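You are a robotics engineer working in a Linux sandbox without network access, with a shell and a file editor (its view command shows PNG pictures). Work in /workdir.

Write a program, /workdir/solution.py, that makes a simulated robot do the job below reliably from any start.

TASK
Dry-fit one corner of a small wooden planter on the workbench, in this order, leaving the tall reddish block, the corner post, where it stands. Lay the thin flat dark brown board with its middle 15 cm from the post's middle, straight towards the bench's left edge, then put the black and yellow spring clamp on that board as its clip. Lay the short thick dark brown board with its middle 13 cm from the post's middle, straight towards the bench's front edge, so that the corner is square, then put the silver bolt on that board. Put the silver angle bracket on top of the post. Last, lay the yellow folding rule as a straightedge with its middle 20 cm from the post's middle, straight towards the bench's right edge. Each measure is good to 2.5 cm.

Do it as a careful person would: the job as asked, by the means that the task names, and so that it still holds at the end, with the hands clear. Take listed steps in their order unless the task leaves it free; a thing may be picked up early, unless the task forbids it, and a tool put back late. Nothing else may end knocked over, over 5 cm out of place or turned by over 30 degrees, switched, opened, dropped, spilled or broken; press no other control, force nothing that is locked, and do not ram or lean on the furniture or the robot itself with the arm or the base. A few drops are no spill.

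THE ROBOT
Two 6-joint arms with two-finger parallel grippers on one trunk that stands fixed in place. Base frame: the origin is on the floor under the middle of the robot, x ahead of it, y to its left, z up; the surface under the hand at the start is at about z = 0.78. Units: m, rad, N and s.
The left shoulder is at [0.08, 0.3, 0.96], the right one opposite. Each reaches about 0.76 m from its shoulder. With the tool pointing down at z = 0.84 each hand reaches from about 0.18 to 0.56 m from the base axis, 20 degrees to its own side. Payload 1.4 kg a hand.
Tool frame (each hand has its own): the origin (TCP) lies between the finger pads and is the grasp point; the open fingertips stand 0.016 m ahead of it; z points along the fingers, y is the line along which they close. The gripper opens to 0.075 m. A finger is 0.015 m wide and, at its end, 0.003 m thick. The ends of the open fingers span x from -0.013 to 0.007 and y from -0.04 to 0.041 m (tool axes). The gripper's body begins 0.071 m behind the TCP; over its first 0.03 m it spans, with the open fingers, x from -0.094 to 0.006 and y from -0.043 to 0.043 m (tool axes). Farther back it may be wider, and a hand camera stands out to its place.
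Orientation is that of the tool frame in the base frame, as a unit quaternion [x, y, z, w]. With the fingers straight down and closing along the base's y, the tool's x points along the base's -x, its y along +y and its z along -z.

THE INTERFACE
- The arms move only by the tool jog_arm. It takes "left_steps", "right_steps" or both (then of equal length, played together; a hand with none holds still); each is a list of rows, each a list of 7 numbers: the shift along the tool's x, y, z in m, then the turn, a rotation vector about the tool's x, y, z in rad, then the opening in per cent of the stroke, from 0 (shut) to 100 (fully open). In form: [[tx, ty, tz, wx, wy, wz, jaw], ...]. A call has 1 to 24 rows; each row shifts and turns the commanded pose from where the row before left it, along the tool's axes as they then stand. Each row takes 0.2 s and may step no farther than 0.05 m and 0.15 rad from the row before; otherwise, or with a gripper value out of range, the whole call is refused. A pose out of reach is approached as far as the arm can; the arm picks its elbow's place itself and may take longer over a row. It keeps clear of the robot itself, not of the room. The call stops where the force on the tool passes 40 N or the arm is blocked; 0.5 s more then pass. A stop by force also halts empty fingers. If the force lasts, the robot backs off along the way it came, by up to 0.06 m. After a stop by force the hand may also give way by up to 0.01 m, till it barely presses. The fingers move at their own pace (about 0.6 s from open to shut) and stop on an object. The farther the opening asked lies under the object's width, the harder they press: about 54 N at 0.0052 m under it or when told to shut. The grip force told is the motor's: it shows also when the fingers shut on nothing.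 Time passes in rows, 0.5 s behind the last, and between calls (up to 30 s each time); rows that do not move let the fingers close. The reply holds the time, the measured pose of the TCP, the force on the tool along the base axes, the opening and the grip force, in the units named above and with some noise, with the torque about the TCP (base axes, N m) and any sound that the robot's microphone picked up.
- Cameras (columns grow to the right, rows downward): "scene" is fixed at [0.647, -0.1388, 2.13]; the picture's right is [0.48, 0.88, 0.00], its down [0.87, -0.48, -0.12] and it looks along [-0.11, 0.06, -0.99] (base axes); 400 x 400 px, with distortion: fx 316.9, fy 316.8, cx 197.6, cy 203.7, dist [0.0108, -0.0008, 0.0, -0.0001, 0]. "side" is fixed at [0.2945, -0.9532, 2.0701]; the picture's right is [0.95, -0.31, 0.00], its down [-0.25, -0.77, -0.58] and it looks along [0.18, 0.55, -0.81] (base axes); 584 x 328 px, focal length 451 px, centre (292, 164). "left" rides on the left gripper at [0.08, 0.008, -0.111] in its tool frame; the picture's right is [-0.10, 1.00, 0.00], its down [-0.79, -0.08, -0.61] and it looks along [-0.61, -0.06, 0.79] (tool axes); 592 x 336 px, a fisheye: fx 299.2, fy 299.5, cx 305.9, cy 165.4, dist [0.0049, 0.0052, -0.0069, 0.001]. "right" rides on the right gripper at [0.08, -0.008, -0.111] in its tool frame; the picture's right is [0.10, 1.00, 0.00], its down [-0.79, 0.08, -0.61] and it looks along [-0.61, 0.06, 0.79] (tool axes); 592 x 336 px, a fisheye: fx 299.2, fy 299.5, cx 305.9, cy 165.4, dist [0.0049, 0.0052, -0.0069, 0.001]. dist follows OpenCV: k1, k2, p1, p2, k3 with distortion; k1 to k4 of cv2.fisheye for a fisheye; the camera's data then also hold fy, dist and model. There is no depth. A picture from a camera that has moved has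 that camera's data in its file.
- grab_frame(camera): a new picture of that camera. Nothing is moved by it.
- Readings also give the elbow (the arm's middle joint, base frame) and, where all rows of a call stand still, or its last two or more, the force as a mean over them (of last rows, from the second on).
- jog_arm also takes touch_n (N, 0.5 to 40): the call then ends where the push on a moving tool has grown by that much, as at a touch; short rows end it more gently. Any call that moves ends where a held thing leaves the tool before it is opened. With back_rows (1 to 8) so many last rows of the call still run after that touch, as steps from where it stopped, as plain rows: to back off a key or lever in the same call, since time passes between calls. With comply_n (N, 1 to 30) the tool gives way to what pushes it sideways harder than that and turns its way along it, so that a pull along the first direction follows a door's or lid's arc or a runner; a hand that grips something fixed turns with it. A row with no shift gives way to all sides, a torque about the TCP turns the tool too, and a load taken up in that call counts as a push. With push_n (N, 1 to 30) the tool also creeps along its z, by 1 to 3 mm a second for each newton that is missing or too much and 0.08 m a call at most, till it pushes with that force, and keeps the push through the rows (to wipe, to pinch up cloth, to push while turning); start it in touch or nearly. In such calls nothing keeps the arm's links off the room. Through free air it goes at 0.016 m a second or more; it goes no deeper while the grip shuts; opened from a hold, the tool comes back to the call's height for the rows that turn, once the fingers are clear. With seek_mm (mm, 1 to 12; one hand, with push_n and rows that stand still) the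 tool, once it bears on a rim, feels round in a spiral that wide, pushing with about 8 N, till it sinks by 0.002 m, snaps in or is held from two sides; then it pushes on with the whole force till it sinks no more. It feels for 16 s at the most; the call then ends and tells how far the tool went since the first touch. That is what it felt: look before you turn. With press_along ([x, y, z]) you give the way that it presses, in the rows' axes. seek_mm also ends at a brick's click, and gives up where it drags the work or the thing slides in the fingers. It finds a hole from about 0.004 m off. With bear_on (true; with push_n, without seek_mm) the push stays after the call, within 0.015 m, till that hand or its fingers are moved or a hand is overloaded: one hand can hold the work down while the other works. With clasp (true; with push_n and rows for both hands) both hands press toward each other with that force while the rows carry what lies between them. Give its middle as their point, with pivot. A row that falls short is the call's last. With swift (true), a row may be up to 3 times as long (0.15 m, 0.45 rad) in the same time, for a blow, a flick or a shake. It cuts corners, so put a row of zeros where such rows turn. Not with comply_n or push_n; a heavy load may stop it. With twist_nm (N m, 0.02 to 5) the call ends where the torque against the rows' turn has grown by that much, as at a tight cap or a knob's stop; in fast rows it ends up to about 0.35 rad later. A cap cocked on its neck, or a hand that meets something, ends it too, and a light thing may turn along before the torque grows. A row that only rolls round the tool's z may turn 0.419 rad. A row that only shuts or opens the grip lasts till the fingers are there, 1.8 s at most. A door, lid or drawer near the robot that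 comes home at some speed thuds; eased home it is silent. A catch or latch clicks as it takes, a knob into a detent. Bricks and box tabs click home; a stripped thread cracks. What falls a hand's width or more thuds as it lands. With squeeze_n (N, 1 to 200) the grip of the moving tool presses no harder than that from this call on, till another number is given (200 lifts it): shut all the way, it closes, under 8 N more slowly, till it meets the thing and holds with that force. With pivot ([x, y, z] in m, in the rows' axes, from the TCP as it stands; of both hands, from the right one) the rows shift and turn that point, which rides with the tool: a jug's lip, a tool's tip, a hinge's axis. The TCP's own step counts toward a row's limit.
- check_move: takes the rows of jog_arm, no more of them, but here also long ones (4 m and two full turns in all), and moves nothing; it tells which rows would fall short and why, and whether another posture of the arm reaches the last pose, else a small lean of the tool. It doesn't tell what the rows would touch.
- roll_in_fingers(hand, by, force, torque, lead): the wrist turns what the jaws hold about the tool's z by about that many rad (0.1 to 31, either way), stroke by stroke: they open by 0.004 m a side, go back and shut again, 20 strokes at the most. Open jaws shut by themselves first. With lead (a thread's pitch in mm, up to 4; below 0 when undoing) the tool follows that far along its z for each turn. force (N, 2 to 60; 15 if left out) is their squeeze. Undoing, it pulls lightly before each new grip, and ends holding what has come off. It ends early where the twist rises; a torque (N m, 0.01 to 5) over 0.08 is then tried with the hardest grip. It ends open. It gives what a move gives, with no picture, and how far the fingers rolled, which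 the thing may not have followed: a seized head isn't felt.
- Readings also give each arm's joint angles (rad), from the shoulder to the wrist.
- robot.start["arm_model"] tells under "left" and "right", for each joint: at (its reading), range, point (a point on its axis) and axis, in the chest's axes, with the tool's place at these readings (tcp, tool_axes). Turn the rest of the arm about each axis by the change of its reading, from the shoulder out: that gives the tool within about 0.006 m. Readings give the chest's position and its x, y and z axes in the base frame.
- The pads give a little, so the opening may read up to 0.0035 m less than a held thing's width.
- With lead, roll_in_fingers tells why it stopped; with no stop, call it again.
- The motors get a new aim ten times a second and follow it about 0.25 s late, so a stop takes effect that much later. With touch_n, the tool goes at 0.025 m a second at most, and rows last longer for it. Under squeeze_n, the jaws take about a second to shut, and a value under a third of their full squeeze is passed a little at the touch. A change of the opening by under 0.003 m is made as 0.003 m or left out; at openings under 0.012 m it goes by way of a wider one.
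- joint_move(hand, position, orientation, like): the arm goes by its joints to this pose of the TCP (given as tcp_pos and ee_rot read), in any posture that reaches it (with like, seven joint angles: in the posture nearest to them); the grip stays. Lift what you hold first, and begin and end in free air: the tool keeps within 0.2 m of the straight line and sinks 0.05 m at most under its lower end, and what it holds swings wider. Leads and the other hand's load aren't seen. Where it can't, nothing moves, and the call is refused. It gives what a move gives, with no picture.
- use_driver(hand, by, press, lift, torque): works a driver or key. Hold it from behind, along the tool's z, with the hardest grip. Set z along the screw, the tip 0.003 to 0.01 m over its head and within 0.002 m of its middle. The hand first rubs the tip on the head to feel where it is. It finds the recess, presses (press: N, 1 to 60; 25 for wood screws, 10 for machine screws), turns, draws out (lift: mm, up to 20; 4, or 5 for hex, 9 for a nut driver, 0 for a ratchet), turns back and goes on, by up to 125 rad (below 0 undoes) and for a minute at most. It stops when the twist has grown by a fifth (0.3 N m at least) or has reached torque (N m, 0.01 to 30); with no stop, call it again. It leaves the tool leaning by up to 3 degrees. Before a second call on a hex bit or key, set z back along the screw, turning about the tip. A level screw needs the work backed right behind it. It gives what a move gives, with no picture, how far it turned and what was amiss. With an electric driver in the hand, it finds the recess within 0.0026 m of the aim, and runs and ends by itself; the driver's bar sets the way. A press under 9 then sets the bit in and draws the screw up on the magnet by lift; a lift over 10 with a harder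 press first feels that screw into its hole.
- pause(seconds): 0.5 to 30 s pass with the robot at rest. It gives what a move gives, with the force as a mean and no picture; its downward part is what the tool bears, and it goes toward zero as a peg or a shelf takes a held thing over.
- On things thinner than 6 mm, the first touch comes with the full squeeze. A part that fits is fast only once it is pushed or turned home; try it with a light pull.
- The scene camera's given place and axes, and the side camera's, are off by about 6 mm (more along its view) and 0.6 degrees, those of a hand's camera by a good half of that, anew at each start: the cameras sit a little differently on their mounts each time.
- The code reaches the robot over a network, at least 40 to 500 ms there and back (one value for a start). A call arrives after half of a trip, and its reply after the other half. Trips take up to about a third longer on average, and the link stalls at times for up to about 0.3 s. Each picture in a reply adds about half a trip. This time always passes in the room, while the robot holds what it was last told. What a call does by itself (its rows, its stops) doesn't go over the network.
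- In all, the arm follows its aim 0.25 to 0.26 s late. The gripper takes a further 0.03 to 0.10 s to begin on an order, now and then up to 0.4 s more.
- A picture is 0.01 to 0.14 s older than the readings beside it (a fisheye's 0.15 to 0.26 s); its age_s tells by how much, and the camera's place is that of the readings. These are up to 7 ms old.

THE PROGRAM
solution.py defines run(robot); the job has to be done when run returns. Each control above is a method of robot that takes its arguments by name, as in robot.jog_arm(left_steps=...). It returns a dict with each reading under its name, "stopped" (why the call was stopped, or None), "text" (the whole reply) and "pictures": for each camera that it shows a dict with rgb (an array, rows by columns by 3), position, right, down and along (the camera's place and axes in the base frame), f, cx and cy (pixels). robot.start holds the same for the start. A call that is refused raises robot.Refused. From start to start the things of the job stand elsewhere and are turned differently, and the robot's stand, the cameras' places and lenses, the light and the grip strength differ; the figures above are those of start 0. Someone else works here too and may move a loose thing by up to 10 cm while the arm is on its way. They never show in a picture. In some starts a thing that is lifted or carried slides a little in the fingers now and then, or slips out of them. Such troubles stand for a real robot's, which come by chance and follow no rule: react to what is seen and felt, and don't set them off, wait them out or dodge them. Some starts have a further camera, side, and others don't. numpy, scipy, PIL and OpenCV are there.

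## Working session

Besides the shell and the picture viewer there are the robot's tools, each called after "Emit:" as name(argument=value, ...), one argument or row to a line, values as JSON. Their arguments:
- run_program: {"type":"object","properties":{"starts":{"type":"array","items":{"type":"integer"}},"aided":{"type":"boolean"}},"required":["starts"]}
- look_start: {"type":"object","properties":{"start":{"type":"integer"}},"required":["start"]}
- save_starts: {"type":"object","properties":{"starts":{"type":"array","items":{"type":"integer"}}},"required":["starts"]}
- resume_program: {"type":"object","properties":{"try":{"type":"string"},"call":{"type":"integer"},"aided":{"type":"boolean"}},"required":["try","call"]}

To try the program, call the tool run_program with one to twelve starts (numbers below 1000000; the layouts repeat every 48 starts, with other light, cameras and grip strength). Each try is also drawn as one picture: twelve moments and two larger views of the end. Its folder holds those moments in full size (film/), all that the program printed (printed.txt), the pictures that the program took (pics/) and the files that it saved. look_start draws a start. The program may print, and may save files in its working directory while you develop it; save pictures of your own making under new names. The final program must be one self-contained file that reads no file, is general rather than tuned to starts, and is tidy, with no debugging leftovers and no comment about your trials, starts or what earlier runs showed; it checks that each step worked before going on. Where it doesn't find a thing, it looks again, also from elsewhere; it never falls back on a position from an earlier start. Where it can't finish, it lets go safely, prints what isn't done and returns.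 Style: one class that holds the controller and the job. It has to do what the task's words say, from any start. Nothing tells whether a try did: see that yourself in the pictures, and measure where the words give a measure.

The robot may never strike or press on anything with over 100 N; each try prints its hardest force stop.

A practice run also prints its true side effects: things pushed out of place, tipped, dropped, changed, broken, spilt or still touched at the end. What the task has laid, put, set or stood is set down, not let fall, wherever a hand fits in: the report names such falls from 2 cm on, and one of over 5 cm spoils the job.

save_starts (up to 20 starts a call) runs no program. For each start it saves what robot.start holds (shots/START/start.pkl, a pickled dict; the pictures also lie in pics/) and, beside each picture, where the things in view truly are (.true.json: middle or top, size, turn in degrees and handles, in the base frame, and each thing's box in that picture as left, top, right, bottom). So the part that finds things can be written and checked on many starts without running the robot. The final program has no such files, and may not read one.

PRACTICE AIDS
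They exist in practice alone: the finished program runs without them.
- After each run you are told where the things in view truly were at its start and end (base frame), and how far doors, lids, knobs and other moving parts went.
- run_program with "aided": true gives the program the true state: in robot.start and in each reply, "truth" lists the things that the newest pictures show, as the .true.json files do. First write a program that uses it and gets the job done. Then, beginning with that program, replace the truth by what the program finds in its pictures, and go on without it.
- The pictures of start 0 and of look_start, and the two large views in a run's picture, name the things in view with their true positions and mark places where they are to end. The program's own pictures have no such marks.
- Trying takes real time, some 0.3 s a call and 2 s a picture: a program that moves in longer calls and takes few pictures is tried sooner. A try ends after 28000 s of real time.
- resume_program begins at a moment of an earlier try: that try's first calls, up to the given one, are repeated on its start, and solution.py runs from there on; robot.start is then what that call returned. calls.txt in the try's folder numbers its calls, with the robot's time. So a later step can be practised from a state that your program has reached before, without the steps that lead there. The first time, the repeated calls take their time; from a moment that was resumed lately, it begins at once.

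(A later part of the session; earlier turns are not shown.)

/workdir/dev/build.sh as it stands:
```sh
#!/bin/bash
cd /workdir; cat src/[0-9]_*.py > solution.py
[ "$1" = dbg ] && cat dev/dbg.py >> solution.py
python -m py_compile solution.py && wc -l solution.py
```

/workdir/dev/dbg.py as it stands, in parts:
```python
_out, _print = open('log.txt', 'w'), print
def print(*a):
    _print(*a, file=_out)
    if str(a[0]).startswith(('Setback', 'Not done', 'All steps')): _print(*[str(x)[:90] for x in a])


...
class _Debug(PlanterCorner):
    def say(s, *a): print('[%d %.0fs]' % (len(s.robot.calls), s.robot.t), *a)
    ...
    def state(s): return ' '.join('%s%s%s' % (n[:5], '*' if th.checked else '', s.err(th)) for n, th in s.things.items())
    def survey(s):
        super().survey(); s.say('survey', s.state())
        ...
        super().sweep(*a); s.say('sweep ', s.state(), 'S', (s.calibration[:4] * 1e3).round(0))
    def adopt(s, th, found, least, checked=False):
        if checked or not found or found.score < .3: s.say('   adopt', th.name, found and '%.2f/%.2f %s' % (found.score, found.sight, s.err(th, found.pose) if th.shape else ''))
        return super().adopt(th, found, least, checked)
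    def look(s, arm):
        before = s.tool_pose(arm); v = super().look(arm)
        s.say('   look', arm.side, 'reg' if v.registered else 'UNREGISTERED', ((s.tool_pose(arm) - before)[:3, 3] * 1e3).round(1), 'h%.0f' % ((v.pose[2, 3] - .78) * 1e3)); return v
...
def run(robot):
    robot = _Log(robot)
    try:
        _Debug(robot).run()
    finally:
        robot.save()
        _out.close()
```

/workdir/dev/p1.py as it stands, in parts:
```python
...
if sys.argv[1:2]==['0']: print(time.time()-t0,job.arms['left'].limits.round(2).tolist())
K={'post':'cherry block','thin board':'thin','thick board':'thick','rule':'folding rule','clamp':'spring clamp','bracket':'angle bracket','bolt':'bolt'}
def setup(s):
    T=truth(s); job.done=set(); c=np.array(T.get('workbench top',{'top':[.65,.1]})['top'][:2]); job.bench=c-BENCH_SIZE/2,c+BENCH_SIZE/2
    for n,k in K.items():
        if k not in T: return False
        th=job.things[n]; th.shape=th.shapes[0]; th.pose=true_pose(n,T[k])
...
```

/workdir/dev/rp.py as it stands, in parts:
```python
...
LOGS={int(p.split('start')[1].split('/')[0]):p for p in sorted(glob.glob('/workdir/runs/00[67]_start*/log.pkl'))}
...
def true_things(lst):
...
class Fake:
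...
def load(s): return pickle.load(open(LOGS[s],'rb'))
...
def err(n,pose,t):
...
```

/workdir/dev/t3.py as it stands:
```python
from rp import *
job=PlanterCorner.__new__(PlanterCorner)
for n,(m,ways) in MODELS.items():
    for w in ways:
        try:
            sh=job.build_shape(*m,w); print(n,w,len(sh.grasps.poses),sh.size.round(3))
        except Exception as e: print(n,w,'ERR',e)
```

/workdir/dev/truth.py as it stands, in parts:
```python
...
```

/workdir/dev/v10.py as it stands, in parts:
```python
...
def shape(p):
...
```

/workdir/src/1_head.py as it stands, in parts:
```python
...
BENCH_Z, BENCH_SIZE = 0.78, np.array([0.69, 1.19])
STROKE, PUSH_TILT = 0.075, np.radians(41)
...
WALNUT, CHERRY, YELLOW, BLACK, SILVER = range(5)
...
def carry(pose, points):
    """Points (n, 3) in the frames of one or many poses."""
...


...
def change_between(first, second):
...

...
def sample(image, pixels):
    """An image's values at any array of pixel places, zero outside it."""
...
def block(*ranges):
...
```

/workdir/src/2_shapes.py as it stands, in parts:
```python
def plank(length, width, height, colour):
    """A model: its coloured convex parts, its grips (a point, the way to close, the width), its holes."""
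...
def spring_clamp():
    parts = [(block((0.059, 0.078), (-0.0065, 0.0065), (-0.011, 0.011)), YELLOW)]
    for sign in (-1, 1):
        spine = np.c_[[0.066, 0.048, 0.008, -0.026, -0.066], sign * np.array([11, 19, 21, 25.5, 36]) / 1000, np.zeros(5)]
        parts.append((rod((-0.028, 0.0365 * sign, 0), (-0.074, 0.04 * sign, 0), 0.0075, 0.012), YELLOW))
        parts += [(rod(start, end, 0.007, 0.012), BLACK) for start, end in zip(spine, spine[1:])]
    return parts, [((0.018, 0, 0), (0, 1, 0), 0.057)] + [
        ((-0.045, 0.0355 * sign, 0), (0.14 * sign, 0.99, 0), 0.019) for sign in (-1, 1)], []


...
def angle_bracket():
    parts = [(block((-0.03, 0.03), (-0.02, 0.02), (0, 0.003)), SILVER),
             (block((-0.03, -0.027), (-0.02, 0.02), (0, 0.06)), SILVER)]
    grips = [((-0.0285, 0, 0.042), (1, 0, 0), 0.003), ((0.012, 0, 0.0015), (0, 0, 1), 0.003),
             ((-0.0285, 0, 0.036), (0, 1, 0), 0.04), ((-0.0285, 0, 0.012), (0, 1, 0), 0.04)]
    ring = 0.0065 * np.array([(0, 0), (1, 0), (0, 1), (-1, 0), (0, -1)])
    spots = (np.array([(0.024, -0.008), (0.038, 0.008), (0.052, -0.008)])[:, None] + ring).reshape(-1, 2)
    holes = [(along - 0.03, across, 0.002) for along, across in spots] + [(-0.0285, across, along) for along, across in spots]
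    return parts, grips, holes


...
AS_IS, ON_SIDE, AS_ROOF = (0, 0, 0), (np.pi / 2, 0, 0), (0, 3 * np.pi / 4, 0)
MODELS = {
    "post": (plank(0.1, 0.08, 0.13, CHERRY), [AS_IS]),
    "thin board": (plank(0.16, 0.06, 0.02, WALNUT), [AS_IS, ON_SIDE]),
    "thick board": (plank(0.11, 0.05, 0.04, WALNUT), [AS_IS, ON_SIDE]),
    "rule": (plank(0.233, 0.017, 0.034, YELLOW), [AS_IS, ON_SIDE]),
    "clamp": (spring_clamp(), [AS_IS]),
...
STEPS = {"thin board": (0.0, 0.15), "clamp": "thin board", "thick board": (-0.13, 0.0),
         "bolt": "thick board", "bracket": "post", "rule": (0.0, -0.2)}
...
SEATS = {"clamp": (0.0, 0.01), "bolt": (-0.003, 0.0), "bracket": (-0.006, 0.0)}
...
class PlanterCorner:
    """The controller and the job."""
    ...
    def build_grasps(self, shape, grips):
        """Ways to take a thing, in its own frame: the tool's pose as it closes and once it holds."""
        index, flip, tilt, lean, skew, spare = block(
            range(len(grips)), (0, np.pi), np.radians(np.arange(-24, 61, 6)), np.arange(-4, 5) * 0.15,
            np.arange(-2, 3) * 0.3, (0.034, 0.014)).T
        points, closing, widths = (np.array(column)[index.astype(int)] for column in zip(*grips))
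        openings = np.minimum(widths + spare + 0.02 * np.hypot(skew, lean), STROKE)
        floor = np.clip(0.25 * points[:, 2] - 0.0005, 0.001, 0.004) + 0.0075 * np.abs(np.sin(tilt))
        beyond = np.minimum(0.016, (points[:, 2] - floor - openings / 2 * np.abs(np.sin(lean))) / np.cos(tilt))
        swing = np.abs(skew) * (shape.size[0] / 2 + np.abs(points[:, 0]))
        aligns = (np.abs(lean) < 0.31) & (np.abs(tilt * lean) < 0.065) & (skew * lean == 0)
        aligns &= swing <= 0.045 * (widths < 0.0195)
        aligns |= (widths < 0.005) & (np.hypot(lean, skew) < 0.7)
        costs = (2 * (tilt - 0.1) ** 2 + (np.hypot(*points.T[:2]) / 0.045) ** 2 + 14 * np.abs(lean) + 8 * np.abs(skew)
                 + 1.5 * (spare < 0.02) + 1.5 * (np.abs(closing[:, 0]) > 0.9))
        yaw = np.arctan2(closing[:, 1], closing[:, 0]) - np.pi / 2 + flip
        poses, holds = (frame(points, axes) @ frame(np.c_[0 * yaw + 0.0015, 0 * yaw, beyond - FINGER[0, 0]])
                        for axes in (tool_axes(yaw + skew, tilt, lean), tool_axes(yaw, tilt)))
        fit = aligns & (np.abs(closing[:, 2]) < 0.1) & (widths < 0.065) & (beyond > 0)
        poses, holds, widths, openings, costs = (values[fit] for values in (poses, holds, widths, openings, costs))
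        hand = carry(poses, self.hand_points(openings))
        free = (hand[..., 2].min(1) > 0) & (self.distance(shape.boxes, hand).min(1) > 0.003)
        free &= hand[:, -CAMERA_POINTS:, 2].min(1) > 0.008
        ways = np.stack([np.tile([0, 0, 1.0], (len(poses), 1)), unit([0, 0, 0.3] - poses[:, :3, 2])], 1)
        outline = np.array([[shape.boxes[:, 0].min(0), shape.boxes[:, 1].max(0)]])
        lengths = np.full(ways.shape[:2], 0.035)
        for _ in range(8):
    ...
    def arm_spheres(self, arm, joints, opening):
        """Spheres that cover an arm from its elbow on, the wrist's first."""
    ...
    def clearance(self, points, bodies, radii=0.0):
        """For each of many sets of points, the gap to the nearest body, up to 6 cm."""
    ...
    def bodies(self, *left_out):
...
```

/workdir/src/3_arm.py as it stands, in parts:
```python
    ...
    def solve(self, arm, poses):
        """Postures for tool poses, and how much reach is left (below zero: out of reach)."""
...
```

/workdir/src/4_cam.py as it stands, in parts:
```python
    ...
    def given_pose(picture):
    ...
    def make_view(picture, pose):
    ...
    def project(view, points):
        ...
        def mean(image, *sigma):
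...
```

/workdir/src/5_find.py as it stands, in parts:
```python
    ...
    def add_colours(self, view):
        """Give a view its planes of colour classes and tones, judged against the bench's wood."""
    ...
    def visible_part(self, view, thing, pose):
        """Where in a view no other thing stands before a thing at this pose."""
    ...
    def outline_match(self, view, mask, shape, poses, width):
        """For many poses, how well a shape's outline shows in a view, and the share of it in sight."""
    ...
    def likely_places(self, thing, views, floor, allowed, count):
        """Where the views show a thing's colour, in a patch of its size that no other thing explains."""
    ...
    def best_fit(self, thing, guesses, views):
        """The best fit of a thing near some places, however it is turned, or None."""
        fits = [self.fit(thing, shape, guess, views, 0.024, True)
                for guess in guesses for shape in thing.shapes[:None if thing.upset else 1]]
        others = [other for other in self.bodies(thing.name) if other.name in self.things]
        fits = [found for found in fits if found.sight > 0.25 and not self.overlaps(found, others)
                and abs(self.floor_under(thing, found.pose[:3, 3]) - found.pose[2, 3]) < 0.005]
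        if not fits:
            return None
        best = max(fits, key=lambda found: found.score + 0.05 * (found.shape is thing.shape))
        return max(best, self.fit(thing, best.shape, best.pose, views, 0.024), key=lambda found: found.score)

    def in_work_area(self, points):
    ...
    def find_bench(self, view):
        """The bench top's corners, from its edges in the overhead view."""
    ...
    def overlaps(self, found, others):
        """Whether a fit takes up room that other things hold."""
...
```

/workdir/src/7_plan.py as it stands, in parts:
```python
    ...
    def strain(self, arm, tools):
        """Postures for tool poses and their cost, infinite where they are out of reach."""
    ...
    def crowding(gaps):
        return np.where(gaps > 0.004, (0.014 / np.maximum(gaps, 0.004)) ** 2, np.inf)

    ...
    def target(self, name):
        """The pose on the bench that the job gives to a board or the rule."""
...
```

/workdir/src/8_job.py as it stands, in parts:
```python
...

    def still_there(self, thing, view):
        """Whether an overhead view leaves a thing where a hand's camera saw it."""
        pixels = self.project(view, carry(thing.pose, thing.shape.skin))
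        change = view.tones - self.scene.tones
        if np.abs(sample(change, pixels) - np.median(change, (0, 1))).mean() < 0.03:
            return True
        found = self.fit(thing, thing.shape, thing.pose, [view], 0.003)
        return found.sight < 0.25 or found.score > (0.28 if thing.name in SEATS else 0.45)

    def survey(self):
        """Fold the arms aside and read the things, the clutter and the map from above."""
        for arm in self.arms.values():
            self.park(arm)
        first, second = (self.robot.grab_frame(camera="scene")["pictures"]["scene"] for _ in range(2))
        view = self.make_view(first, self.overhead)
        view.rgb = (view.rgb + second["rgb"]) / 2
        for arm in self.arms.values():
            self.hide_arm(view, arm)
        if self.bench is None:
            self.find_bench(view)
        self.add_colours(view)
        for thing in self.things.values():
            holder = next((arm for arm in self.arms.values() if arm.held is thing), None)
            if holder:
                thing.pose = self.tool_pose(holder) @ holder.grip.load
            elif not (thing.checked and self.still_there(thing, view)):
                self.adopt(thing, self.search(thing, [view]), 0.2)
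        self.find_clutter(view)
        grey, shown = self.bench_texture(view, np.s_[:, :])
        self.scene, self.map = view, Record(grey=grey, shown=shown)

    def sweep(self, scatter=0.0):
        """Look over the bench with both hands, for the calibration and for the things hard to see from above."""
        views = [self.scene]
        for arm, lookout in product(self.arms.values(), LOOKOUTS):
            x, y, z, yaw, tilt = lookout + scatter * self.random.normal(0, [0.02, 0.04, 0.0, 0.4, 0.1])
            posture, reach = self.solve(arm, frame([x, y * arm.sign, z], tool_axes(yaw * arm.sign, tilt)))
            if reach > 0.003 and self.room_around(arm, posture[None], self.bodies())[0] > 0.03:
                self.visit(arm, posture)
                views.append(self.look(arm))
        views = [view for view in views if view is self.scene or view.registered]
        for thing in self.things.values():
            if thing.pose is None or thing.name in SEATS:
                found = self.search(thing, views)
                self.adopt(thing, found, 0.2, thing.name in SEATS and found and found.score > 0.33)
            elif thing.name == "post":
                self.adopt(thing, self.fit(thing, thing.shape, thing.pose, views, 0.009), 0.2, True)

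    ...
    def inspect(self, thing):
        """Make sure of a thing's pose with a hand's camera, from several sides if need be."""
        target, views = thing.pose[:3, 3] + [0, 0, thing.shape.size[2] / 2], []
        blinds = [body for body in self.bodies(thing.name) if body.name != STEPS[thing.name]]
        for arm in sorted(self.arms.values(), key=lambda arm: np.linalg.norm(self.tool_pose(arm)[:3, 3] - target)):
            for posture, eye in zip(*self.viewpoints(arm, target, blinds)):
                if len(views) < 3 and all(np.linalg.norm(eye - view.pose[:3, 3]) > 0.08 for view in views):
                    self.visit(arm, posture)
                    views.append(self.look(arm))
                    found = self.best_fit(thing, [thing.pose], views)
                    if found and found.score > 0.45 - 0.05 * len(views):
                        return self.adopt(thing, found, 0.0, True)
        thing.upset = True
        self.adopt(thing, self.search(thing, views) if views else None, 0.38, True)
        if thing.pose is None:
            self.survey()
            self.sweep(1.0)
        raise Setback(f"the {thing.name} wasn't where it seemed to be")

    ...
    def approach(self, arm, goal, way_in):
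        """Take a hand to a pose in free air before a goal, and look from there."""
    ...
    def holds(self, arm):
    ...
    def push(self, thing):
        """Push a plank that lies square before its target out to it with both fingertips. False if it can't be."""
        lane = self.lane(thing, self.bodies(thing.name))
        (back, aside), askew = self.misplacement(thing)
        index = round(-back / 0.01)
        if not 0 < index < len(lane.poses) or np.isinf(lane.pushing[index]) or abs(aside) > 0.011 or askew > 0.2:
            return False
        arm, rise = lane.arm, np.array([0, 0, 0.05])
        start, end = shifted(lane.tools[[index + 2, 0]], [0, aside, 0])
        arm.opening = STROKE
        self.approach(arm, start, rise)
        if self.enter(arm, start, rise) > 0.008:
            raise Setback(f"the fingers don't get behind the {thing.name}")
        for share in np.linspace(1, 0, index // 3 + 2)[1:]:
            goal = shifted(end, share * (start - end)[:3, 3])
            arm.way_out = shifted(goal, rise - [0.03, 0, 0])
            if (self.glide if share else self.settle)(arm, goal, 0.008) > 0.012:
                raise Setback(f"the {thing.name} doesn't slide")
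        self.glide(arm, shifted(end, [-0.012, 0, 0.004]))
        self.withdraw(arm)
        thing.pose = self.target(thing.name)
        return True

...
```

View /workdir/view/m.png

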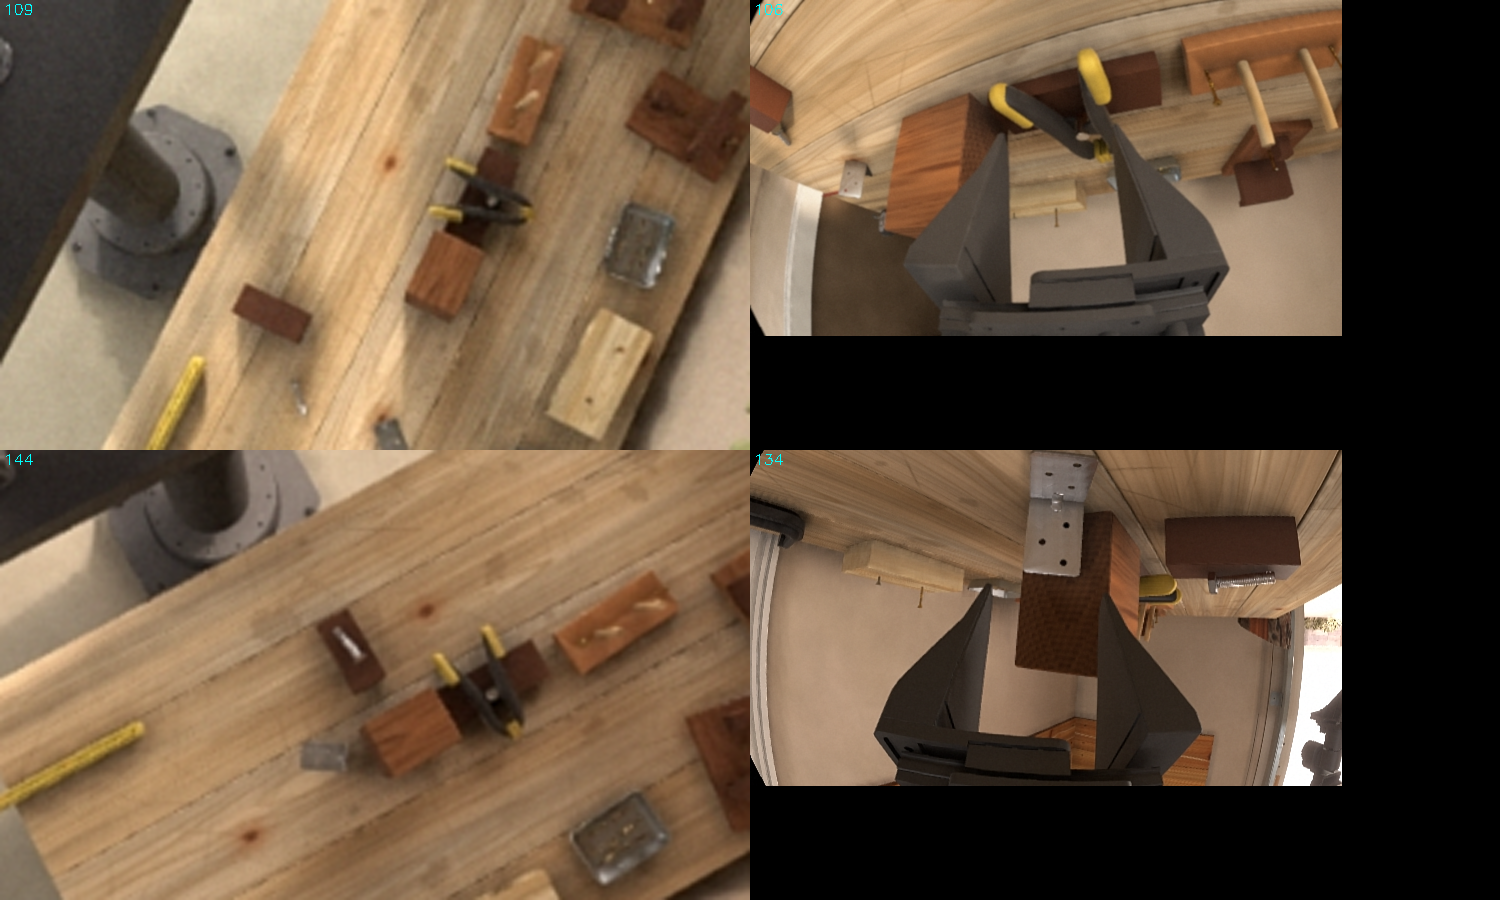

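```bash
cd /workdir/dev; cat > p5.py <<'E'
from p1 import *
for s in map(int,sys.argv[1:]):
    setup(s)
    for n in ('thin board','thick board'): job.things[n].pose=job.target(n); job.done.add(n)
    job.things['clamp'].pose=job.things['bolt'].pose=None
    th=job.things['bracket']; g=th.shape.grasps; B=job.bodies('bracket'); R=[]
    for arm in job.arms.values():
        T=th.pose@g.poses; q,reach=job.solve(arm,T); pts,r=job.arm_spheres(arm,q,g.openings); gap=job.clearance(pts,B,r)
        for k in np.flatnonzero((reach>.004)&(gap>.004)):
            R.append((g.costs[k]+job.strain(arm,T[k])[1],gap[k],arm.side,g.widths[k],g.openings[k],np.degrees(np.arcsin(-g.holds[k][2,0])),np.degrees(np.linalg.norm(change_between(g.poses[k],g.holds[k])[3:])),np.degrees(np.arcsin(abs(g.poses[k][2,1])))))
    best=0; print(s)
    for r in sorted(R):
        if r[1]>best+.001: best=r[1]; print('  cost %.1f gap %.3f %s w%.3f open %.3f tilt %.0f slant %.0f lean %.0f'%r)
E
python p5.py 0 27 17 5
cat > v12.py <<'E'
from rp import *
job=None
for s in LOGS:
    st,calls=load(s); T=true_things(st['truth'])
    if job is None: job=PlanterCorner(Fake(st))
    job.overhead=job.given_pose(st['pictures']['scene'])
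    for th in job.things.values(): th.pose=None; th.shape=None
    pics=[c[2]['pictures']['scene'] for c in calls if c[0]=='grab_frame' and c[1]['camera']=='scene']
    v=job.make_view(pics[0],job.overhead); v.rgb=(v.rgb+pics[1]['rgb'])/2; job.find_bench(v); job.add_colours(v); line='%2d'%s
    for n in ('post','thin board','thick board','rule','clamp'):
        th=job.things[n]; F=[job.best_fit(th,[g],[v]) for g in job.likely_places(th,[v],BENCH_Z,job.in_work_area,4)]; F=[f for f in F if f]
        good=[f for f in F if np.hypot(*err(n,f.pose,T[n])[:2])<40]; bad=[f for f in F if not any(f is g for g in good)]
        b=max(good,key=lambda f:f.score); th.pose,th.shape=b.pose,b.shape; w=max(bad,key=lambda f:f.score,default=None)
        line+=' | %s %.2f/%s'%(n[:5],b.score,'%.2f@%.2f,%.2f'%(w.score,*w.pose[:2,3]) if w else '-')
    print(line,flush=True)
E
OMP_NUM_THREADS=1 timeout 500 python v12.py
```

```text
2.157395839691162 [[-2.58, 3.02], [-1.54, 2.06], [0.03, 3.05], [-1.54, 1.54], [0.03, 3.11], [-2.06, 2.06]]
0
  cost 13.1 gap 0.007 right w0.003 open 0.026 tilt 18 slant 26 lean 24
27
  cost 12.2 gap 0.010 right w0.003 open 0.048 tilt -12 slant 34 lean 25
  cost 13.0 gap 0.011 right w0.003 open 0.048 tilt -18 slant 35 lean 24
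17
  cost 5.3 gap 0.005 right w0.003 open 0.037 tilt -0 slant 0 lean 0
  cost 5.5 gap 0.010 right w0.003 open 0.043 tilt -6 slant 17 lean 0
  cost 9.5 gap 0.013 right w0.003 open 0.049 tilt -0 slant 35 lean 9
  cost 9.6 gap 0.017 right w0.003 open 0.049 tilt -6 slant 35 lean 9
5
  cost 4.7 gap 0.008 right w0.040 open 0.075 tilt -12 slant 9 lean 8
  cost 4.8 gap 0.011 right w0.040 open 0.075 tilt -18 slant 9 lean 8
 0 | post 0.64/- | thin  0.76/0.31@0.33,-0.16 | thick 0.66/0.33@0.65,0.40 | rule 0.68/0.28@0.48,0.27 | clamp 0.42/-
 7 | post 0.71/0.37@0.70,0.53 | thin  0.75/0.34@0.38,-0.20 | thick 0.68/0.47@0.71,0.52 | rule 0.64/0.27@0.46,0.09 | clamp 0.41/-
 8 | post 0.67/0.32@0.43,0.16 | thin  0.74/0.30@0.44,-0.14 | thick 0.68/0.27@0.68,0.32 | rule 0.69/0.25@0.52,0.05 | clamp 0.37/0.24@0.33,-0.09
10 | post 0.52/- | thin  0.73/0.45@0.37,-0.33 | thick 0.69/0.39@0.67,0.52 | rule 0.70/0.17@0.46,0.13 | clamp 0.40/-
16 | post 0.58/0.25@0.42,0.08 | thin  0.71/0.27@0.36,-0.05 | thick 0.67/0.33@0.60,0.45 | rule 0.66/0.21@0.49,0.29 | clamp 0.39/-
17 | post 0.68/- | thin  0.62/0.33@0.31,-0.24 | thick 0.64/- | rule 0.68/0.23@0.41,0.20 | clamp 0.38/0.14@0.28,0.02
22 | post 0.65/0.56@0.42,0.13 | thin  0.57/0.31@0.28,-0.09 | thick 0.66/0.34@0.61,0.36 | rule 0.75/0.22@0.65,0.14 | clamp 0.32/0.19@0.27,-0.19
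25 | post 0.66/- | thin  0.76/0.49@0.44,-0.10 | thick 0.75/- | rule 0.62/0.32@0.46,0.39 | clamp 0.45/0.17@0.33,0.15
 3 | post 0.59/0.30@0.35,0.25 | thin  0.73/0.47@0.59,-0.10 | thick 0.75/0.32@0.67,0.46 | rule 0.69/0.24@0.54,0.13 | clamp 0.45/-
30 | post 0.65/0.32@0.64,0.54 | thin  0.70/0.38@0.68,0.53 | thick 0.70/0.41@0.66,0.52 | rule 0.62/0.26@0.51,0.24 | clamp 0.35/0.20@0.27,-0.16
31 | post 0.62/- | thin  0.69/0.45@0.55,-0.20 | thick 0.64/0.37@0.71,0.45 | rule 0.54/0.31@0.60,0.09 | clamp 0.38/0.24@0.27,0.10
33 | post 0.72/- | thin  0.74/0.34@0.39,-0.09 | thick 0.59/0.35@0.70,0.41 | rule 0.64/0.26@0.48,0.44 | clamp 0.46/0.18@0.56,0.30
35 | post 0.58/- | thin  0.73/0.35@0.41,-0.11 | thick 0.66/- | rule 0.63/0.24@0.48,0.22 | clamp 0.36/-
 4 | post 0.62/- | thin  0.78/0.35@0.38,-0.02 | thick 0.72/0.37@0.71,0.47 | rule 0.71/0.20@0.57,0.19 | clamp 0.41/-
 9 | post 0.60/0.35@0.74,0.35 | thin  0.74/0.31@0.45,-0.18 | thick 0.78/0.40@0.74,0.35 | rule 0.73/0.24@0.63,0.17 | clamp 0.40/-
```

```bash
cd /workdir; python - <<'E'
p='src/2_shapes.py'; s=open(p).read()
s=s.replace("""        index, flip, tilt, lean, skew, spare = block(""","""        index, flip, tilt, lean, skew, spare, depth = block(""")
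s=s.replace("np.arange(-2, 3) * 0.3, (0.034, 0.014)).T","np.arange(-2, 3) * 0.3, (0.034, 0.014), (0.016, 0.006)).T")
s=s.replace("""        beyond = np.minimum(0.016, (points[:, 2] - floor - openings / 2 * np.abs(np.sin(lean))) / np.cos(tilt))
""","""        room = (points[:, 2] - floor - openings / 2 * np.abs(np.sin(lean))) / np.cos(tilt)
        beyond = np.minimum(depth, room)
""")
s=s.replace("+ 1.5 * (spare < 0.02) + 1.5 * (np.abs(closing[:, 0]) > 0.9))","+ 1.5 * (spare < 0.02) + 1.5 * (depth < 0.01) + 1.5 * (np.abs(closing[:, 0]) > 0.9))")
s=s.replace("& (widths < 0.065) & (beyond > 0)","& (widths < 0.065) & (room > 0.012 * (depth < 0.01))")
s=s.replace("((-0.0285, 0, 0.012), (0, 1, 0), 0.04)]","((-0.0285, 0, 0.016), (0, 1, 0), 0.04)]")
open(p,'w').write(s)
E
cd dev; python t3.py; python p5.py 27 0 17 5; sed -i "s/('post','thin board','thick board','rule','clamp')/('thin board','thick board','post')/" v12.py; OMP_NUM_THREADS=1 timeout 500 python v12.py
```

```text
post (0, 0, 0) 0 [0.1  0.08 0.13]
thin board (0, 0, 0) 972 [0.16 0.06 0.02]
thin board (1.5707963267948966, 0, 0) 2544 [0.16 0.02 0.06]
thick board (0, 0, 0) 1944 [0.11 0.05 0.04]
thick board (1.5707963267948966, 0, 0) 2608 [0.11 0.04 0.05]
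rule (0, 0, 0) 2024 [0.233 0.017 0.034]
rule (1.5707963267948966, 0, 0) 972 [0.233 0.034 0.017]
clamp (0, 0, 0) 356 [0.153 0.094 0.022]
bracket (0, 0, 0) 3720 [0.06 0.04 0.06]
bracket (1.5707963267948966, 0, 0) 3010 [0.06 0.06 0.04]
bracket (0, 2.356194490192345, 0) 540 [0.085 0.04  0.045]
bolt (0, 0, 0) 288 [0.058 0.02  0.017]
27
  cost 12.2 gap 0.010 right w0.003 open 0.048 tilt -12 slant 34 lean 25
  cost 13.0 gap 0.011 right w0.003 open 0.048 tilt -18 slant 35 lean 24
  cost 15.8 gap 0.015 right w0.003 open 0.028 tilt -18 slant 35 lean 24
0
  cost 5.2 gap 0.007 right w0.040 open 0.054 tilt 48 slant 0 lean 0
  cost 13.4 gap 0.009 right w0.003 open 0.026 tilt 18 slant 26 lean 24
  cost 14.0 gap 0.011 right w0.003 open 0.029 tilt 24 slant 34 lean 31
  cost 16.2 gap 0.013 right w0.003 open 0.050 tilt 30 slant 45 lean 29
  cost 17.1 gap 0.014 right w0.003 open 0.050 tilt 36 slant 47 lean 27
  cost 20.1 gap 0.015 right w0.003 open 0.050 tilt 42 slant 48 lean 25
17
  cost 5.3 gap 0.005 right w0.003 open 0.037 tilt -0 slant 0 lean 0
  cost 5.5 gap 0.010 right w0.003 open 0.043 tilt -6 slant 17 lean 0
  cost 8.7 gap 0.011 right w0.003 open 0.044 tilt -0 slant 19 lean 9
  cost 9.5 gap 0.013 right w0.003 open 0.049 tilt -0 slant 35 lean 9
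  cost 9.6 gap 0.017 right w0.003 open 0.049 tilt -6 slant 35 lean 9
  cost 11.1 gap 0.018 right w0.003 open 0.049 tilt -6 slant 35 lean 9
5
  cost 4.7 gap 0.009 right w0.040 open 0.075 tilt -12 slant 9 lean 8
  cost 4.8 gap 0.010 right w0.040 open 0.075 tilt -18 slant 9 lean 8
  cost 6.0 gap 0.012 right w0.040 open 0.074 tilt 54 slant 0 lean 0
 0 | thin  0.76/0.33@0.63,0.02 | thick 0.66/0.48@0.62,0.04 | post 0.64/-
 7 | thin  0.75/0.34@0.38,-0.20 | thick 0.68/0.47@0.71,0.52 | post 0.71/0.37@0.70,0.53
 8 | thin  0.74/0.30@0.44,-0.14 | thick 0.68/0.47@0.66,0.02 | post 0.67/-
10 | thin  0.73/0.45@0.37,-0.33 | thick 0.69/0.39@0.67,0.52 | post 0.52/-
16 | thin  0.71/0.27@0.36,-0.05 | thick 0.67/0.33@0.60,0.45 | post 0.58/-
17 | thin  0.62/0.33@0.31,-0.24 | thick 0.64/0.46@0.40,-0.01 | post 0.68/-
22 | thin  0.57/0.31@0.28,-0.09 | thick 0.66/0.25@0.55,0.00 | post 0.65/-
25 | thin  0.76/0.49@0.44,-0.10 | thick 0.75/0.40@0.60,0.09 | post 0.66/-
 3 | thin  0.73/0.40@0.59,-0.10 | thick 0.71/0.32@0.67,0.46 | post 0.63/-
30 | thin  0.70/0.38@0.68,0.53 | thick 0.70/0.41@0.66,0.52 | post 0.65/0.32@0.64,0.54
31 | thin  0.69/0.45@0.55,-0.20 | thick 0.64/0.37@0.53,-0.05 | post 0.62/-
33 | thin  0.74/0.34@0.39,-0.09 | thick 0.59/0.43@0.65,0.09 | post 0.72/-
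35 | thin  0.73/0.35@0.41,-0.11 | thick 0.66/0.40@0.63,-0.01 | post 0.58/-
 4 | thin  0.78/0.35@0.38,-0.02 | thick 0.72/0.49@0.64,0.06 | post 0.62/-
 9 | thin  0.74/0.31@0.45,-0.18 | thick 0.78/0.42@0.57,0.08 | post 0.60/-
```

```bash
cd /workdir; python - <<'E'
p='src/2_shapes.py'; s=open(p).read()
s=s.replace('''    "post": (plank(0.1, 0.08, 0.13, CHERRY), [AS_IS]),
    "thin board": (plank(0.16, 0.06, 0.02, WALNUT), [AS_IS, ON_SIDE]),
''','''    "thin board": (plank(0.16, 0.06, 0.02, WALNUT), [AS_IS, ON_SIDE]),
    "post": (plank(0.1, 0.08, 0.13, CHERRY), [AS_IS]),
''')
s=s.replace("""    return parts, [((0.018, 0, 0), (0, 1, 0), 0.057)] + [
        ((-0.045, 0.0355 * sign, 0), (0.14 * sign, 0.99, 0), 0.019) for sign in (-1, 1)], []""","""    handles = [((-0.045, 0.0355 * sign, 0), (0.14 * sign, 0.99, 0), 0.016) for sign in (-1, 1)]
    return parts, [((0.018, 0, 0), (0, 1, 0), 0.057)] + handles, []""")
open(p,'w').write(s)
p='src/7_plan.py'; s=open(p).read()
s=s.replace("(0.014 / np.maximum(gaps, 0.004)) ** 2","(0.016 / np.maximum(gaps, 0.004)) ** 2")
open(p,'w').write(s)
p='src/5_find.py'; s=open(p).read()
s=s.replace("""        best = max(fits, key=lambda found: found.score + 0.05 * (found.shape is thing.shape))
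""","""        best = max(fits, key=lambda found: found.score + 0.05 * (found.shape is thing.shape)
                   - 0.15 * self.overlaps(found, self.clutter))
""")
open(p,'w').write(s)
p='src/8_job.py'; s=open(p).read()
old=s[s.index("    def still_there"):s.index("    def survey")]
new='''    def track(self, thing, view):
        """Find a thing in an overhead view. A checked pose stands unless the view has changed and shows a better one."""
        if thing.checked:
            change = view.tones - self.scene.tones
            change = sample(change, self.project(view, carry(thing.pose, thing.shape.skin))) - np.median(change, (0, 1))
            (score,), (sight,) = self.outline_match(view, self.visible_part(view, thing, thing.pose),
                                                    thing.shape, thing.pose[None], 0.002)
            if np.abs(change).mean() < 0.03 or sight < 0.2:
                return
        found = self.search(thing, [view])
        if not thing.checked or max(found.score - 0.15 if found else 0, 0.12) > score:
            self.adopt(thing, found, 0.2, np.inf if thing.name in SEATS else 0.5)

'''
s=s.replace(old,new)
old=s[s.index("    def adopt"):s.index("    def track")]
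new='''    def adopt(thing, found, least, sure):
        """Believe a fit that scores well enough, and else count the thing as lost."""
        if found and found.score > least:
            thing.pose, thing.shape, thing.checked = found.pose, found.shape, found.score > sure
        else:
            thing.pose, thing.checked = None, False

'''
s=s.replace(old,new)
s=s.replace("""            elif not (thing.checked and self.still_there(thing, view)):
                self.adopt(thing, self.search(thing, [view]), 0.2)
""","""            else:
                self.track(thing, view)
""")
s=s.replace("""                found = self.search(thing, views)
                self.adopt(thing, found, 0.2, thing.name in SEATS and found and found.score > 0.33)
""","""                self.adopt(thing, self.search(thing, views), 0.2, 0.33)
""")
s=s.replace("views, 0.009), 0.2, True)","views, 0.009), 0.2, 0.4)")
s=s.replace("self.adopt(thing, found, 0.0, True)","self.adopt(thing, found, 0.0, 0.0)")
s=s.replace("if views else None, 0.38, True)","if views else None, 0.38, 0.38)")
s=s.replace("""        arm.opening = STROKE
        self.approach(arm, start, rise)""","""        arm.opening, thing.checked = STROKE, False
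        self.approach(arm, start, rise)""")
open(p,'w').write(s)
p='dev/dbg.py'; s=open(p).read()
old=s[s.index("    def adopt"):s.index("    def look")]
new='''    def adopt(s, th, found, least, sure):
        s.say('   adopt', th.name, found and '%.2f/%.2f %s' % (found.score, found.sight, s.err(th, found.pose) if th.shape else ''))
        return super().adopt(th, found, least, sure)
    def track(s, th, view):
        if th.checked:
            ch = view.tones - s.scene.tones; ch = np.abs(sample(ch, s.project(view, carry(th.pose, th.shape.skin))) - np.median(ch, (0, 1))).mean()
            if ch > .022: s.say('   track', th.name, 'change %.3f' % ch, 'score %.2f/%.2f' % tuple(x[0] for x in s.outline_match(view, s.visible_part(view, th, th.pose), th.shape, th.pose[None], 0.002)))
        super().track(th, view)
    def search(s, th, views):
        f = super().search(th, views)
        if th.checked and f: s.say('   rival', th.name, '%.2f' % f.score, s.err(th, f.pose))
        return f
'''
s=s.replace(old,new)
s=s.replace("""    try:
        _Debug(robot).run()
""","""    try:
        _Debug(robot).run()
        robot.grab_frame(camera='scene')
        T = robot.truth
        if T:
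            c = lambda n: np.array(T[n]['centre']); p0 = [t for t in robot.start['truth'] if t['name'] == 'cherry block'][0]['centre']
            line = 'RESULT post %.0f |' % (np.linalg.norm(c('post') - p0) * 1e3)
            for n, st in STEPS.items():
                if isinstance(st, str): line += ' %s %.0f,%.0f,z%.0f' % (n[:5], *((c(n) - c(st)) * 1e3))
                else: line += ' %s %.0f,%.0f,%.0fd,h%.0f' % (n[:5], *((c(n) - c('post'))[:2] - st) * 1e3, (T[n]['yaw'] + 45) % 90 - 45, (c(n)[2] - .78) * 2e3)
            print(line)
""").replace("'All steps')): _print(*[str(x)[:90]","'All steps', 'RESULT')): _print(*[str(x)[:200]")
open(p,'w').write(s)
E
dev/build.sh dbg
```

```text
1560 solution.py
```

Emit:
run_program(
  starts=[0,8,27,16],
  aided=true,
)

```text
start 0: the program ran to its end; ended at 478 s after 220 calls; force stops 0; side effects: none; picture: runs/010_start0/film.png
truly, at the start (base frame, m): walnut offcut middle [0.35, 0.152, 0.79], turned -90.0 degrees; workbench top top [0.66, 0.11, 0.78], turned -90.0 degrees; spring clamp middle [0.471, 0.199, 0.792], turned -90.0 degrees; walnut offcut middle [0.368, -0.168, 0.8], turned 0.0 degrees; bolt middle [0.54, -0.382, 0.789], turned 147.0 degrees; angle bracket middle [0.62, -0.084, 0.81], turned -123.0 degrees; cherry block middle [0.643, 0.021, 0.845], turned -90.0 degrees; folding rule middle [0.464, -0.403, 0.797], turned -90.0 degrees; wood screw middle [0.656, 0.303, 0.809], turned -48.0 degrees; peg holder middle [0.65, 0.371, 0.826], turned -85.0 degrees; left bench drawer middle [0.525, 0.372, 0.645], slid to 0.0 (shut 0.0, open 0.36); wood screw middle [0.644, 0.439, 0.809], turned -85.0 degrees; right bench drawer middle [0.525, -0.153, 0.645], slid to 0.0 (shut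 0.0, open 0.36); pencil middle [0.751, -0.43, 0.784], turned -90.0 degrees; wood screw middle [0.679, 0.587, 0.809], turned -47.0 degrees
truly, at the end (base frame, m): walnut offcut middle [0.641, 0.171, 0.79], turned -90.0 degrees; workbench top top [0.66, 0.11, 0.78], turned -90.0 degrees; spring clamp middle [0.644, 0.179, 0.812], turned 1.0 degrees; walnut offcut middle [0.511, 0.024, 0.8], turned -179.0 degrees; bolt middle [0.512, 0.023, 0.829], turned -171.0 degrees; angle bracket middle [0.626, 0.008, 0.94], turned -151.0 degrees; cherry block middle [0.643, 0.021, 0.845], turned -90.0 degrees; folding rule middle [0.64, -0.182, 0.797], turned 90.0 degrees
truly, parts that move: left bench drawer slides from 0 (shut) to 360 (open) mm: 0 at the start, 0 to 0 on the way, 0 at the end; right bench drawer slides from 0 (shut) to 360 (open) mm: 0 at the start, 0 to 0 on the way, 0 at the end; clamp screw turns from 0 (shut) to 360 (open) degrees: -0 at the start, -0 to -0 on the way, -0 at the end; clamp pad slides from -18 (shut) to 120 (open) mm: -0 at the start, -0 to -0 on the way, -0 at the end
All steps are done and measured.
RESULT post 0 | thin  -2,0,0d,h20 clamp 3,8,z22 thick -2,3,1d,h40 bolt 1,-1,z29 brack -17,-13,z95 rule -3,-3,0d,h34

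start 8: the program ran to its end; ended at 484 s after 249 calls; force stops 0; side effects: none; picture: runs/010_start8/film.png
truly, at the start (base frame, m): walnut offcut middle [0.43, 0.155, 0.79], turned -90.0 degrees; workbench top top [0.71, 0.11, 0.78], turned -90.0 degrees; spring clamp middle [0.57, 0.013, 0.792], turned -48.0 degrees; walnut offcut middle [0.499, -0.149, 0.8], turned 0.0 degrees; bolt middle [0.59, -0.245, 0.789], turned -48.0 degrees; angle bracket middle [0.743, -0.242, 0.81], turned -43.0 degrees; cherry block middle [0.709, 0.006, 0.845], turned -90.0 degrees; folding rule middle [0.431, -0.373, 0.797], turned -90.0 degrees; left bench drawer middle [0.575, 0.372, 0.645], slid to 0.0 (shut 0.0, open 0.36); wood screw middle [0.706, 0.274, 0.809], turned -48.0 degrees; peg holder middle [0.7, 0.342, 0.826], turned -85.0 degrees; wood screw middle [0.694, 0.41, 0.809], turned -85.0 degrees; right bench drawer middle [0.575, -0.153, 0.645], slid to 0.0 (shut 0.0, open 0.36); wood screw middle [0.729, 0.558, 0.809], turned -47.0 degrees; pencil middle [0.801, -0.43, 0.784], turned -90.0 degrees
truly, at the end (base frame, m): walnut offcut middle [0.71, 0.151, 0.79], turned -92.0 degrees; workbench top top [0.71, 0.11, 0.78], turned -90.0 degrees; spring clamp middle [0.716, 0.169, 0.812], turned 7.0 degrees; walnut offcut middle [0.579, 0.007, 0.8], turned 179.0 degrees; bolt middle [0.589, 0.01, 0.829], turned 9.0 degrees; angle bracket middle [0.698, -0.008, 0.94], turned -58.0 degrees; cherry block middle [0.709, 0.006, 0.845], turned -90.0 degrees; folding rule middle [0.711, -0.197, 0.797], turned 89.0 degrees
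truly, parts that move: left bench drawer slides from 0 (shut) to 360 (open) mm: 0 at the start, 0 to 0 on the way, 0 at the end; right bench drawer slides from 0 (shut) to 360 (open) mm: 0 at the start, 0 to 0 on the way, 0 at the end; clamp pad slides from -18 (shut) to 120 (open) mm: -0 at the start, -0 to -0 on the way, -0 at the end; clamp screw turns from 0 (shut) to 360 (open) degrees: -0 at the start, -0 to -0 on the way, -0 at the end
Setback: the rule doesn't slide
All steps are done and measured.
RESULT post 0 | thin  1,-5,-2d,h20 clamp 6,18,z22 thick 0,1,-1d,h40 bolt 10,3,z29 brack -11,-14,z95 rule 2,-3,-1d,h34

start 27: the program ran to its end; ended at 529 s after 222 calls; force stops 0; side effects: none; picture: runs/010_start27/film.png
truly, at the start (base frame, m): walnut offcut middle [0.442, 0.035, 0.79], turned -90.0 degrees; workbench top top [0.71, 0.11, 0.78], turned -90.0 degrees; spring clamp middle [0.586, 0.201, 0.792], turned 110.0 degrees; walnut offcut middle [0.544, -0.206, 0.8], turned 0.0 degrees; bolt middle [0.618, -0.376, 0.789], turned -85.0 degrees; angle bracket middle [0.652, -0.115, 0.81], turned 43.0 degrees; cherry block middle [0.541, -0.095, 0.845], turned -90.0 degrees; folding rule middle [0.439, -0.392, 0.797], turned -90.0 degrees; left bench drawer middle [0.575, 0.372, 0.645], slid to 0.0 (shut 0.0, open 0.36); wood screw middle [0.706, 0.303, 0.809], turned -48.0 degrees; peg holder middle [0.7, 0.371, 0.826], turned -85.0 degrees; right bench drawer middle [0.575, -0.153, 0.645], slid to 0.0 (shut 0.0, open 0.36); wood screw middle [0.694, 0.439, 0.809], turned -85.0 degrees; pencil middle [0.801, -0.43, 0.784], turned -90.0 degrees; wood screw middle [0.729, 0.587, 0.809], turned -47.0 degrees
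truly, at the end (base frame, m): walnut offcut middle [0.533, 0.057, 0.79], turned -90.0 degrees; workbench top top [0.71, 0.11, 0.78], turned -90.0 degrees; spring clamp middle [0.531, 0.045, 0.812], turned 179.0 degrees; walnut offcut middle [0.409, -0.096, 0.8], turned -180.0 degrees; bolt middle [0.413, -0.102, 0.829], turned 0.0 degrees; angle bracket middle [0.652, -0.115, 0.81], turned 43.0 degrees; cherry block middle [0.541, -0.095, 0.845], turned -90.0 degrees; folding rule middle [0.537, -0.304, 0.797], turned 90.0 degrees
truly, parts that move: left bench drawer slides from 0 (shut) to 360 (open) mm: 0 at the start, 0 to 0 on the way, 0 at the end; right bench drawer slides from 0 (shut) to 360 (open) mm: 0 at the start, 0 to 0 on the way, 0 at the end; clamp screw turns from 0 (shut) to 360 (open) degrees: -0 at the start, -0 to -0 on the way, -0 at the end; clamp pad slides from -18 (shut) to 120 (open) mm: -0 at the start, -0 to -0 on the way, -0 at the end
Setback: the bracket wasn't where it seemed to be
Setback: the bracket wasn't where it seemed to be
All steps are done and measured.
RESULT post 0 | thin  -8,2,0d,h20 clamp -2,-12,z22 thick -2,-1,0d,h40 bolt 4,-6,z29 brack 111,-20,z-35 rule -4,-9,0d,h34

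start 16: the program ran to its end; ended at 530 s after 271 calls; force stops 0; side effects: none; picture: runs/010_start16/film.png
truly, at the start (base frame, m): walnut offcut middle [0.407, 0.099, 0.79], turned -90.0 degrees; workbench top top [0.61, 0.06, 0.78], turned -90.0 degrees; spring clamp middle [0.457, 0.296, 0.792], turned 170.0 degrees; walnut offcut middle [0.381, -0.064, 0.8], turned 0.0 degrees; bolt middle [0.598, -0.32, 0.789], turned -151.0 degrees; angle bracket middle [0.577, -0.087, 0.81], turned 167.0 degrees; cherry block middle [0.66, 0.044, 0.845], turned -90.0 degrees; folding rule middle [0.407, -0.298, 0.797], turned -90.0 degrees; wood screw middle [0.606, 0.354, 0.809], turned -48.0 degrees; left bench drawer middle [0.475, 0.322, 0.645], slid to 0.0 (shut 0.0, open 0.36); peg holder middle [0.6, 0.422, 0.826], turned -85.0 degrees; right bench drawer middle [0.475, -0.203, 0.645], slid to 0.0 (shut 0.0, open 0.36); wood screw middle [0.594, 0.49, 0.809], turned -85.0 degrees; pencil middle [0.701, -0.48, 0.784], turned -90.0 degrees; wood screw middle [0.629, 0.638, 0.809], turned -47.0 degrees
truly, at the end (base frame, m): walnut offcut middle [0.659, 0.194, 0.79], turned -91.0 degrees; workbench top top [0.61, 0.06, 0.78], turned -90.0 degrees; spring clamp middle [0.66, 0.18, 0.812], turned 180.0 degrees; walnut offcut middle [0.528, 0.043, 0.8], turned -1.0 degrees; bolt middle [0.528, 0.047, 0.829], turned -172.0 degrees; angle bracket middle [0.632, 0.059, 0.94], turned 157.0 degrees; cherry block middle [0.66, 0.044, 0.845], turned -90.0 degrees; folding rule middle [0.656, -0.147, 0.797], turned 90.0 degrees
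truly, parts that move: left bench drawer slides from 0 (shut) to 360 (open) mm: 0 at the start, 0 to 0 on the way, 0 at the end; right bench drawer slides from 0 (shut) to 360 (open) mm: 0 at the start, 0 to 0 on the way, 0 at the end; clamp pad slides from -18 (shut) to 120 (open) mm: -0 at the start, -0 to -0 on the way, -0 at the end; clamp screw turns from 0 (shut) to 360 (open) degrees: -0 at the start, -0 to -0 on the way, -0 at the end; light switch turns from -25 (shut) to 25 (open) degrees: 25 at the start, 25 to 25 on the way, 25 at the end
Setback: no free way for the left arm
Setback: the fingers don't get round the bracket
Setback: the fingers don't get round the bracket
Setback: no way was found to move the rule
Setback: no way was found to move the rule
All steps are done and measured.
RESULT post 0 | thin  -1,0,-1d,h20 clamp 1,-14,z22 thick -2,-1,-1d,h40 bolt 0,4,z29 brack -28,15,z95 rule -4,9,0d,h34
```

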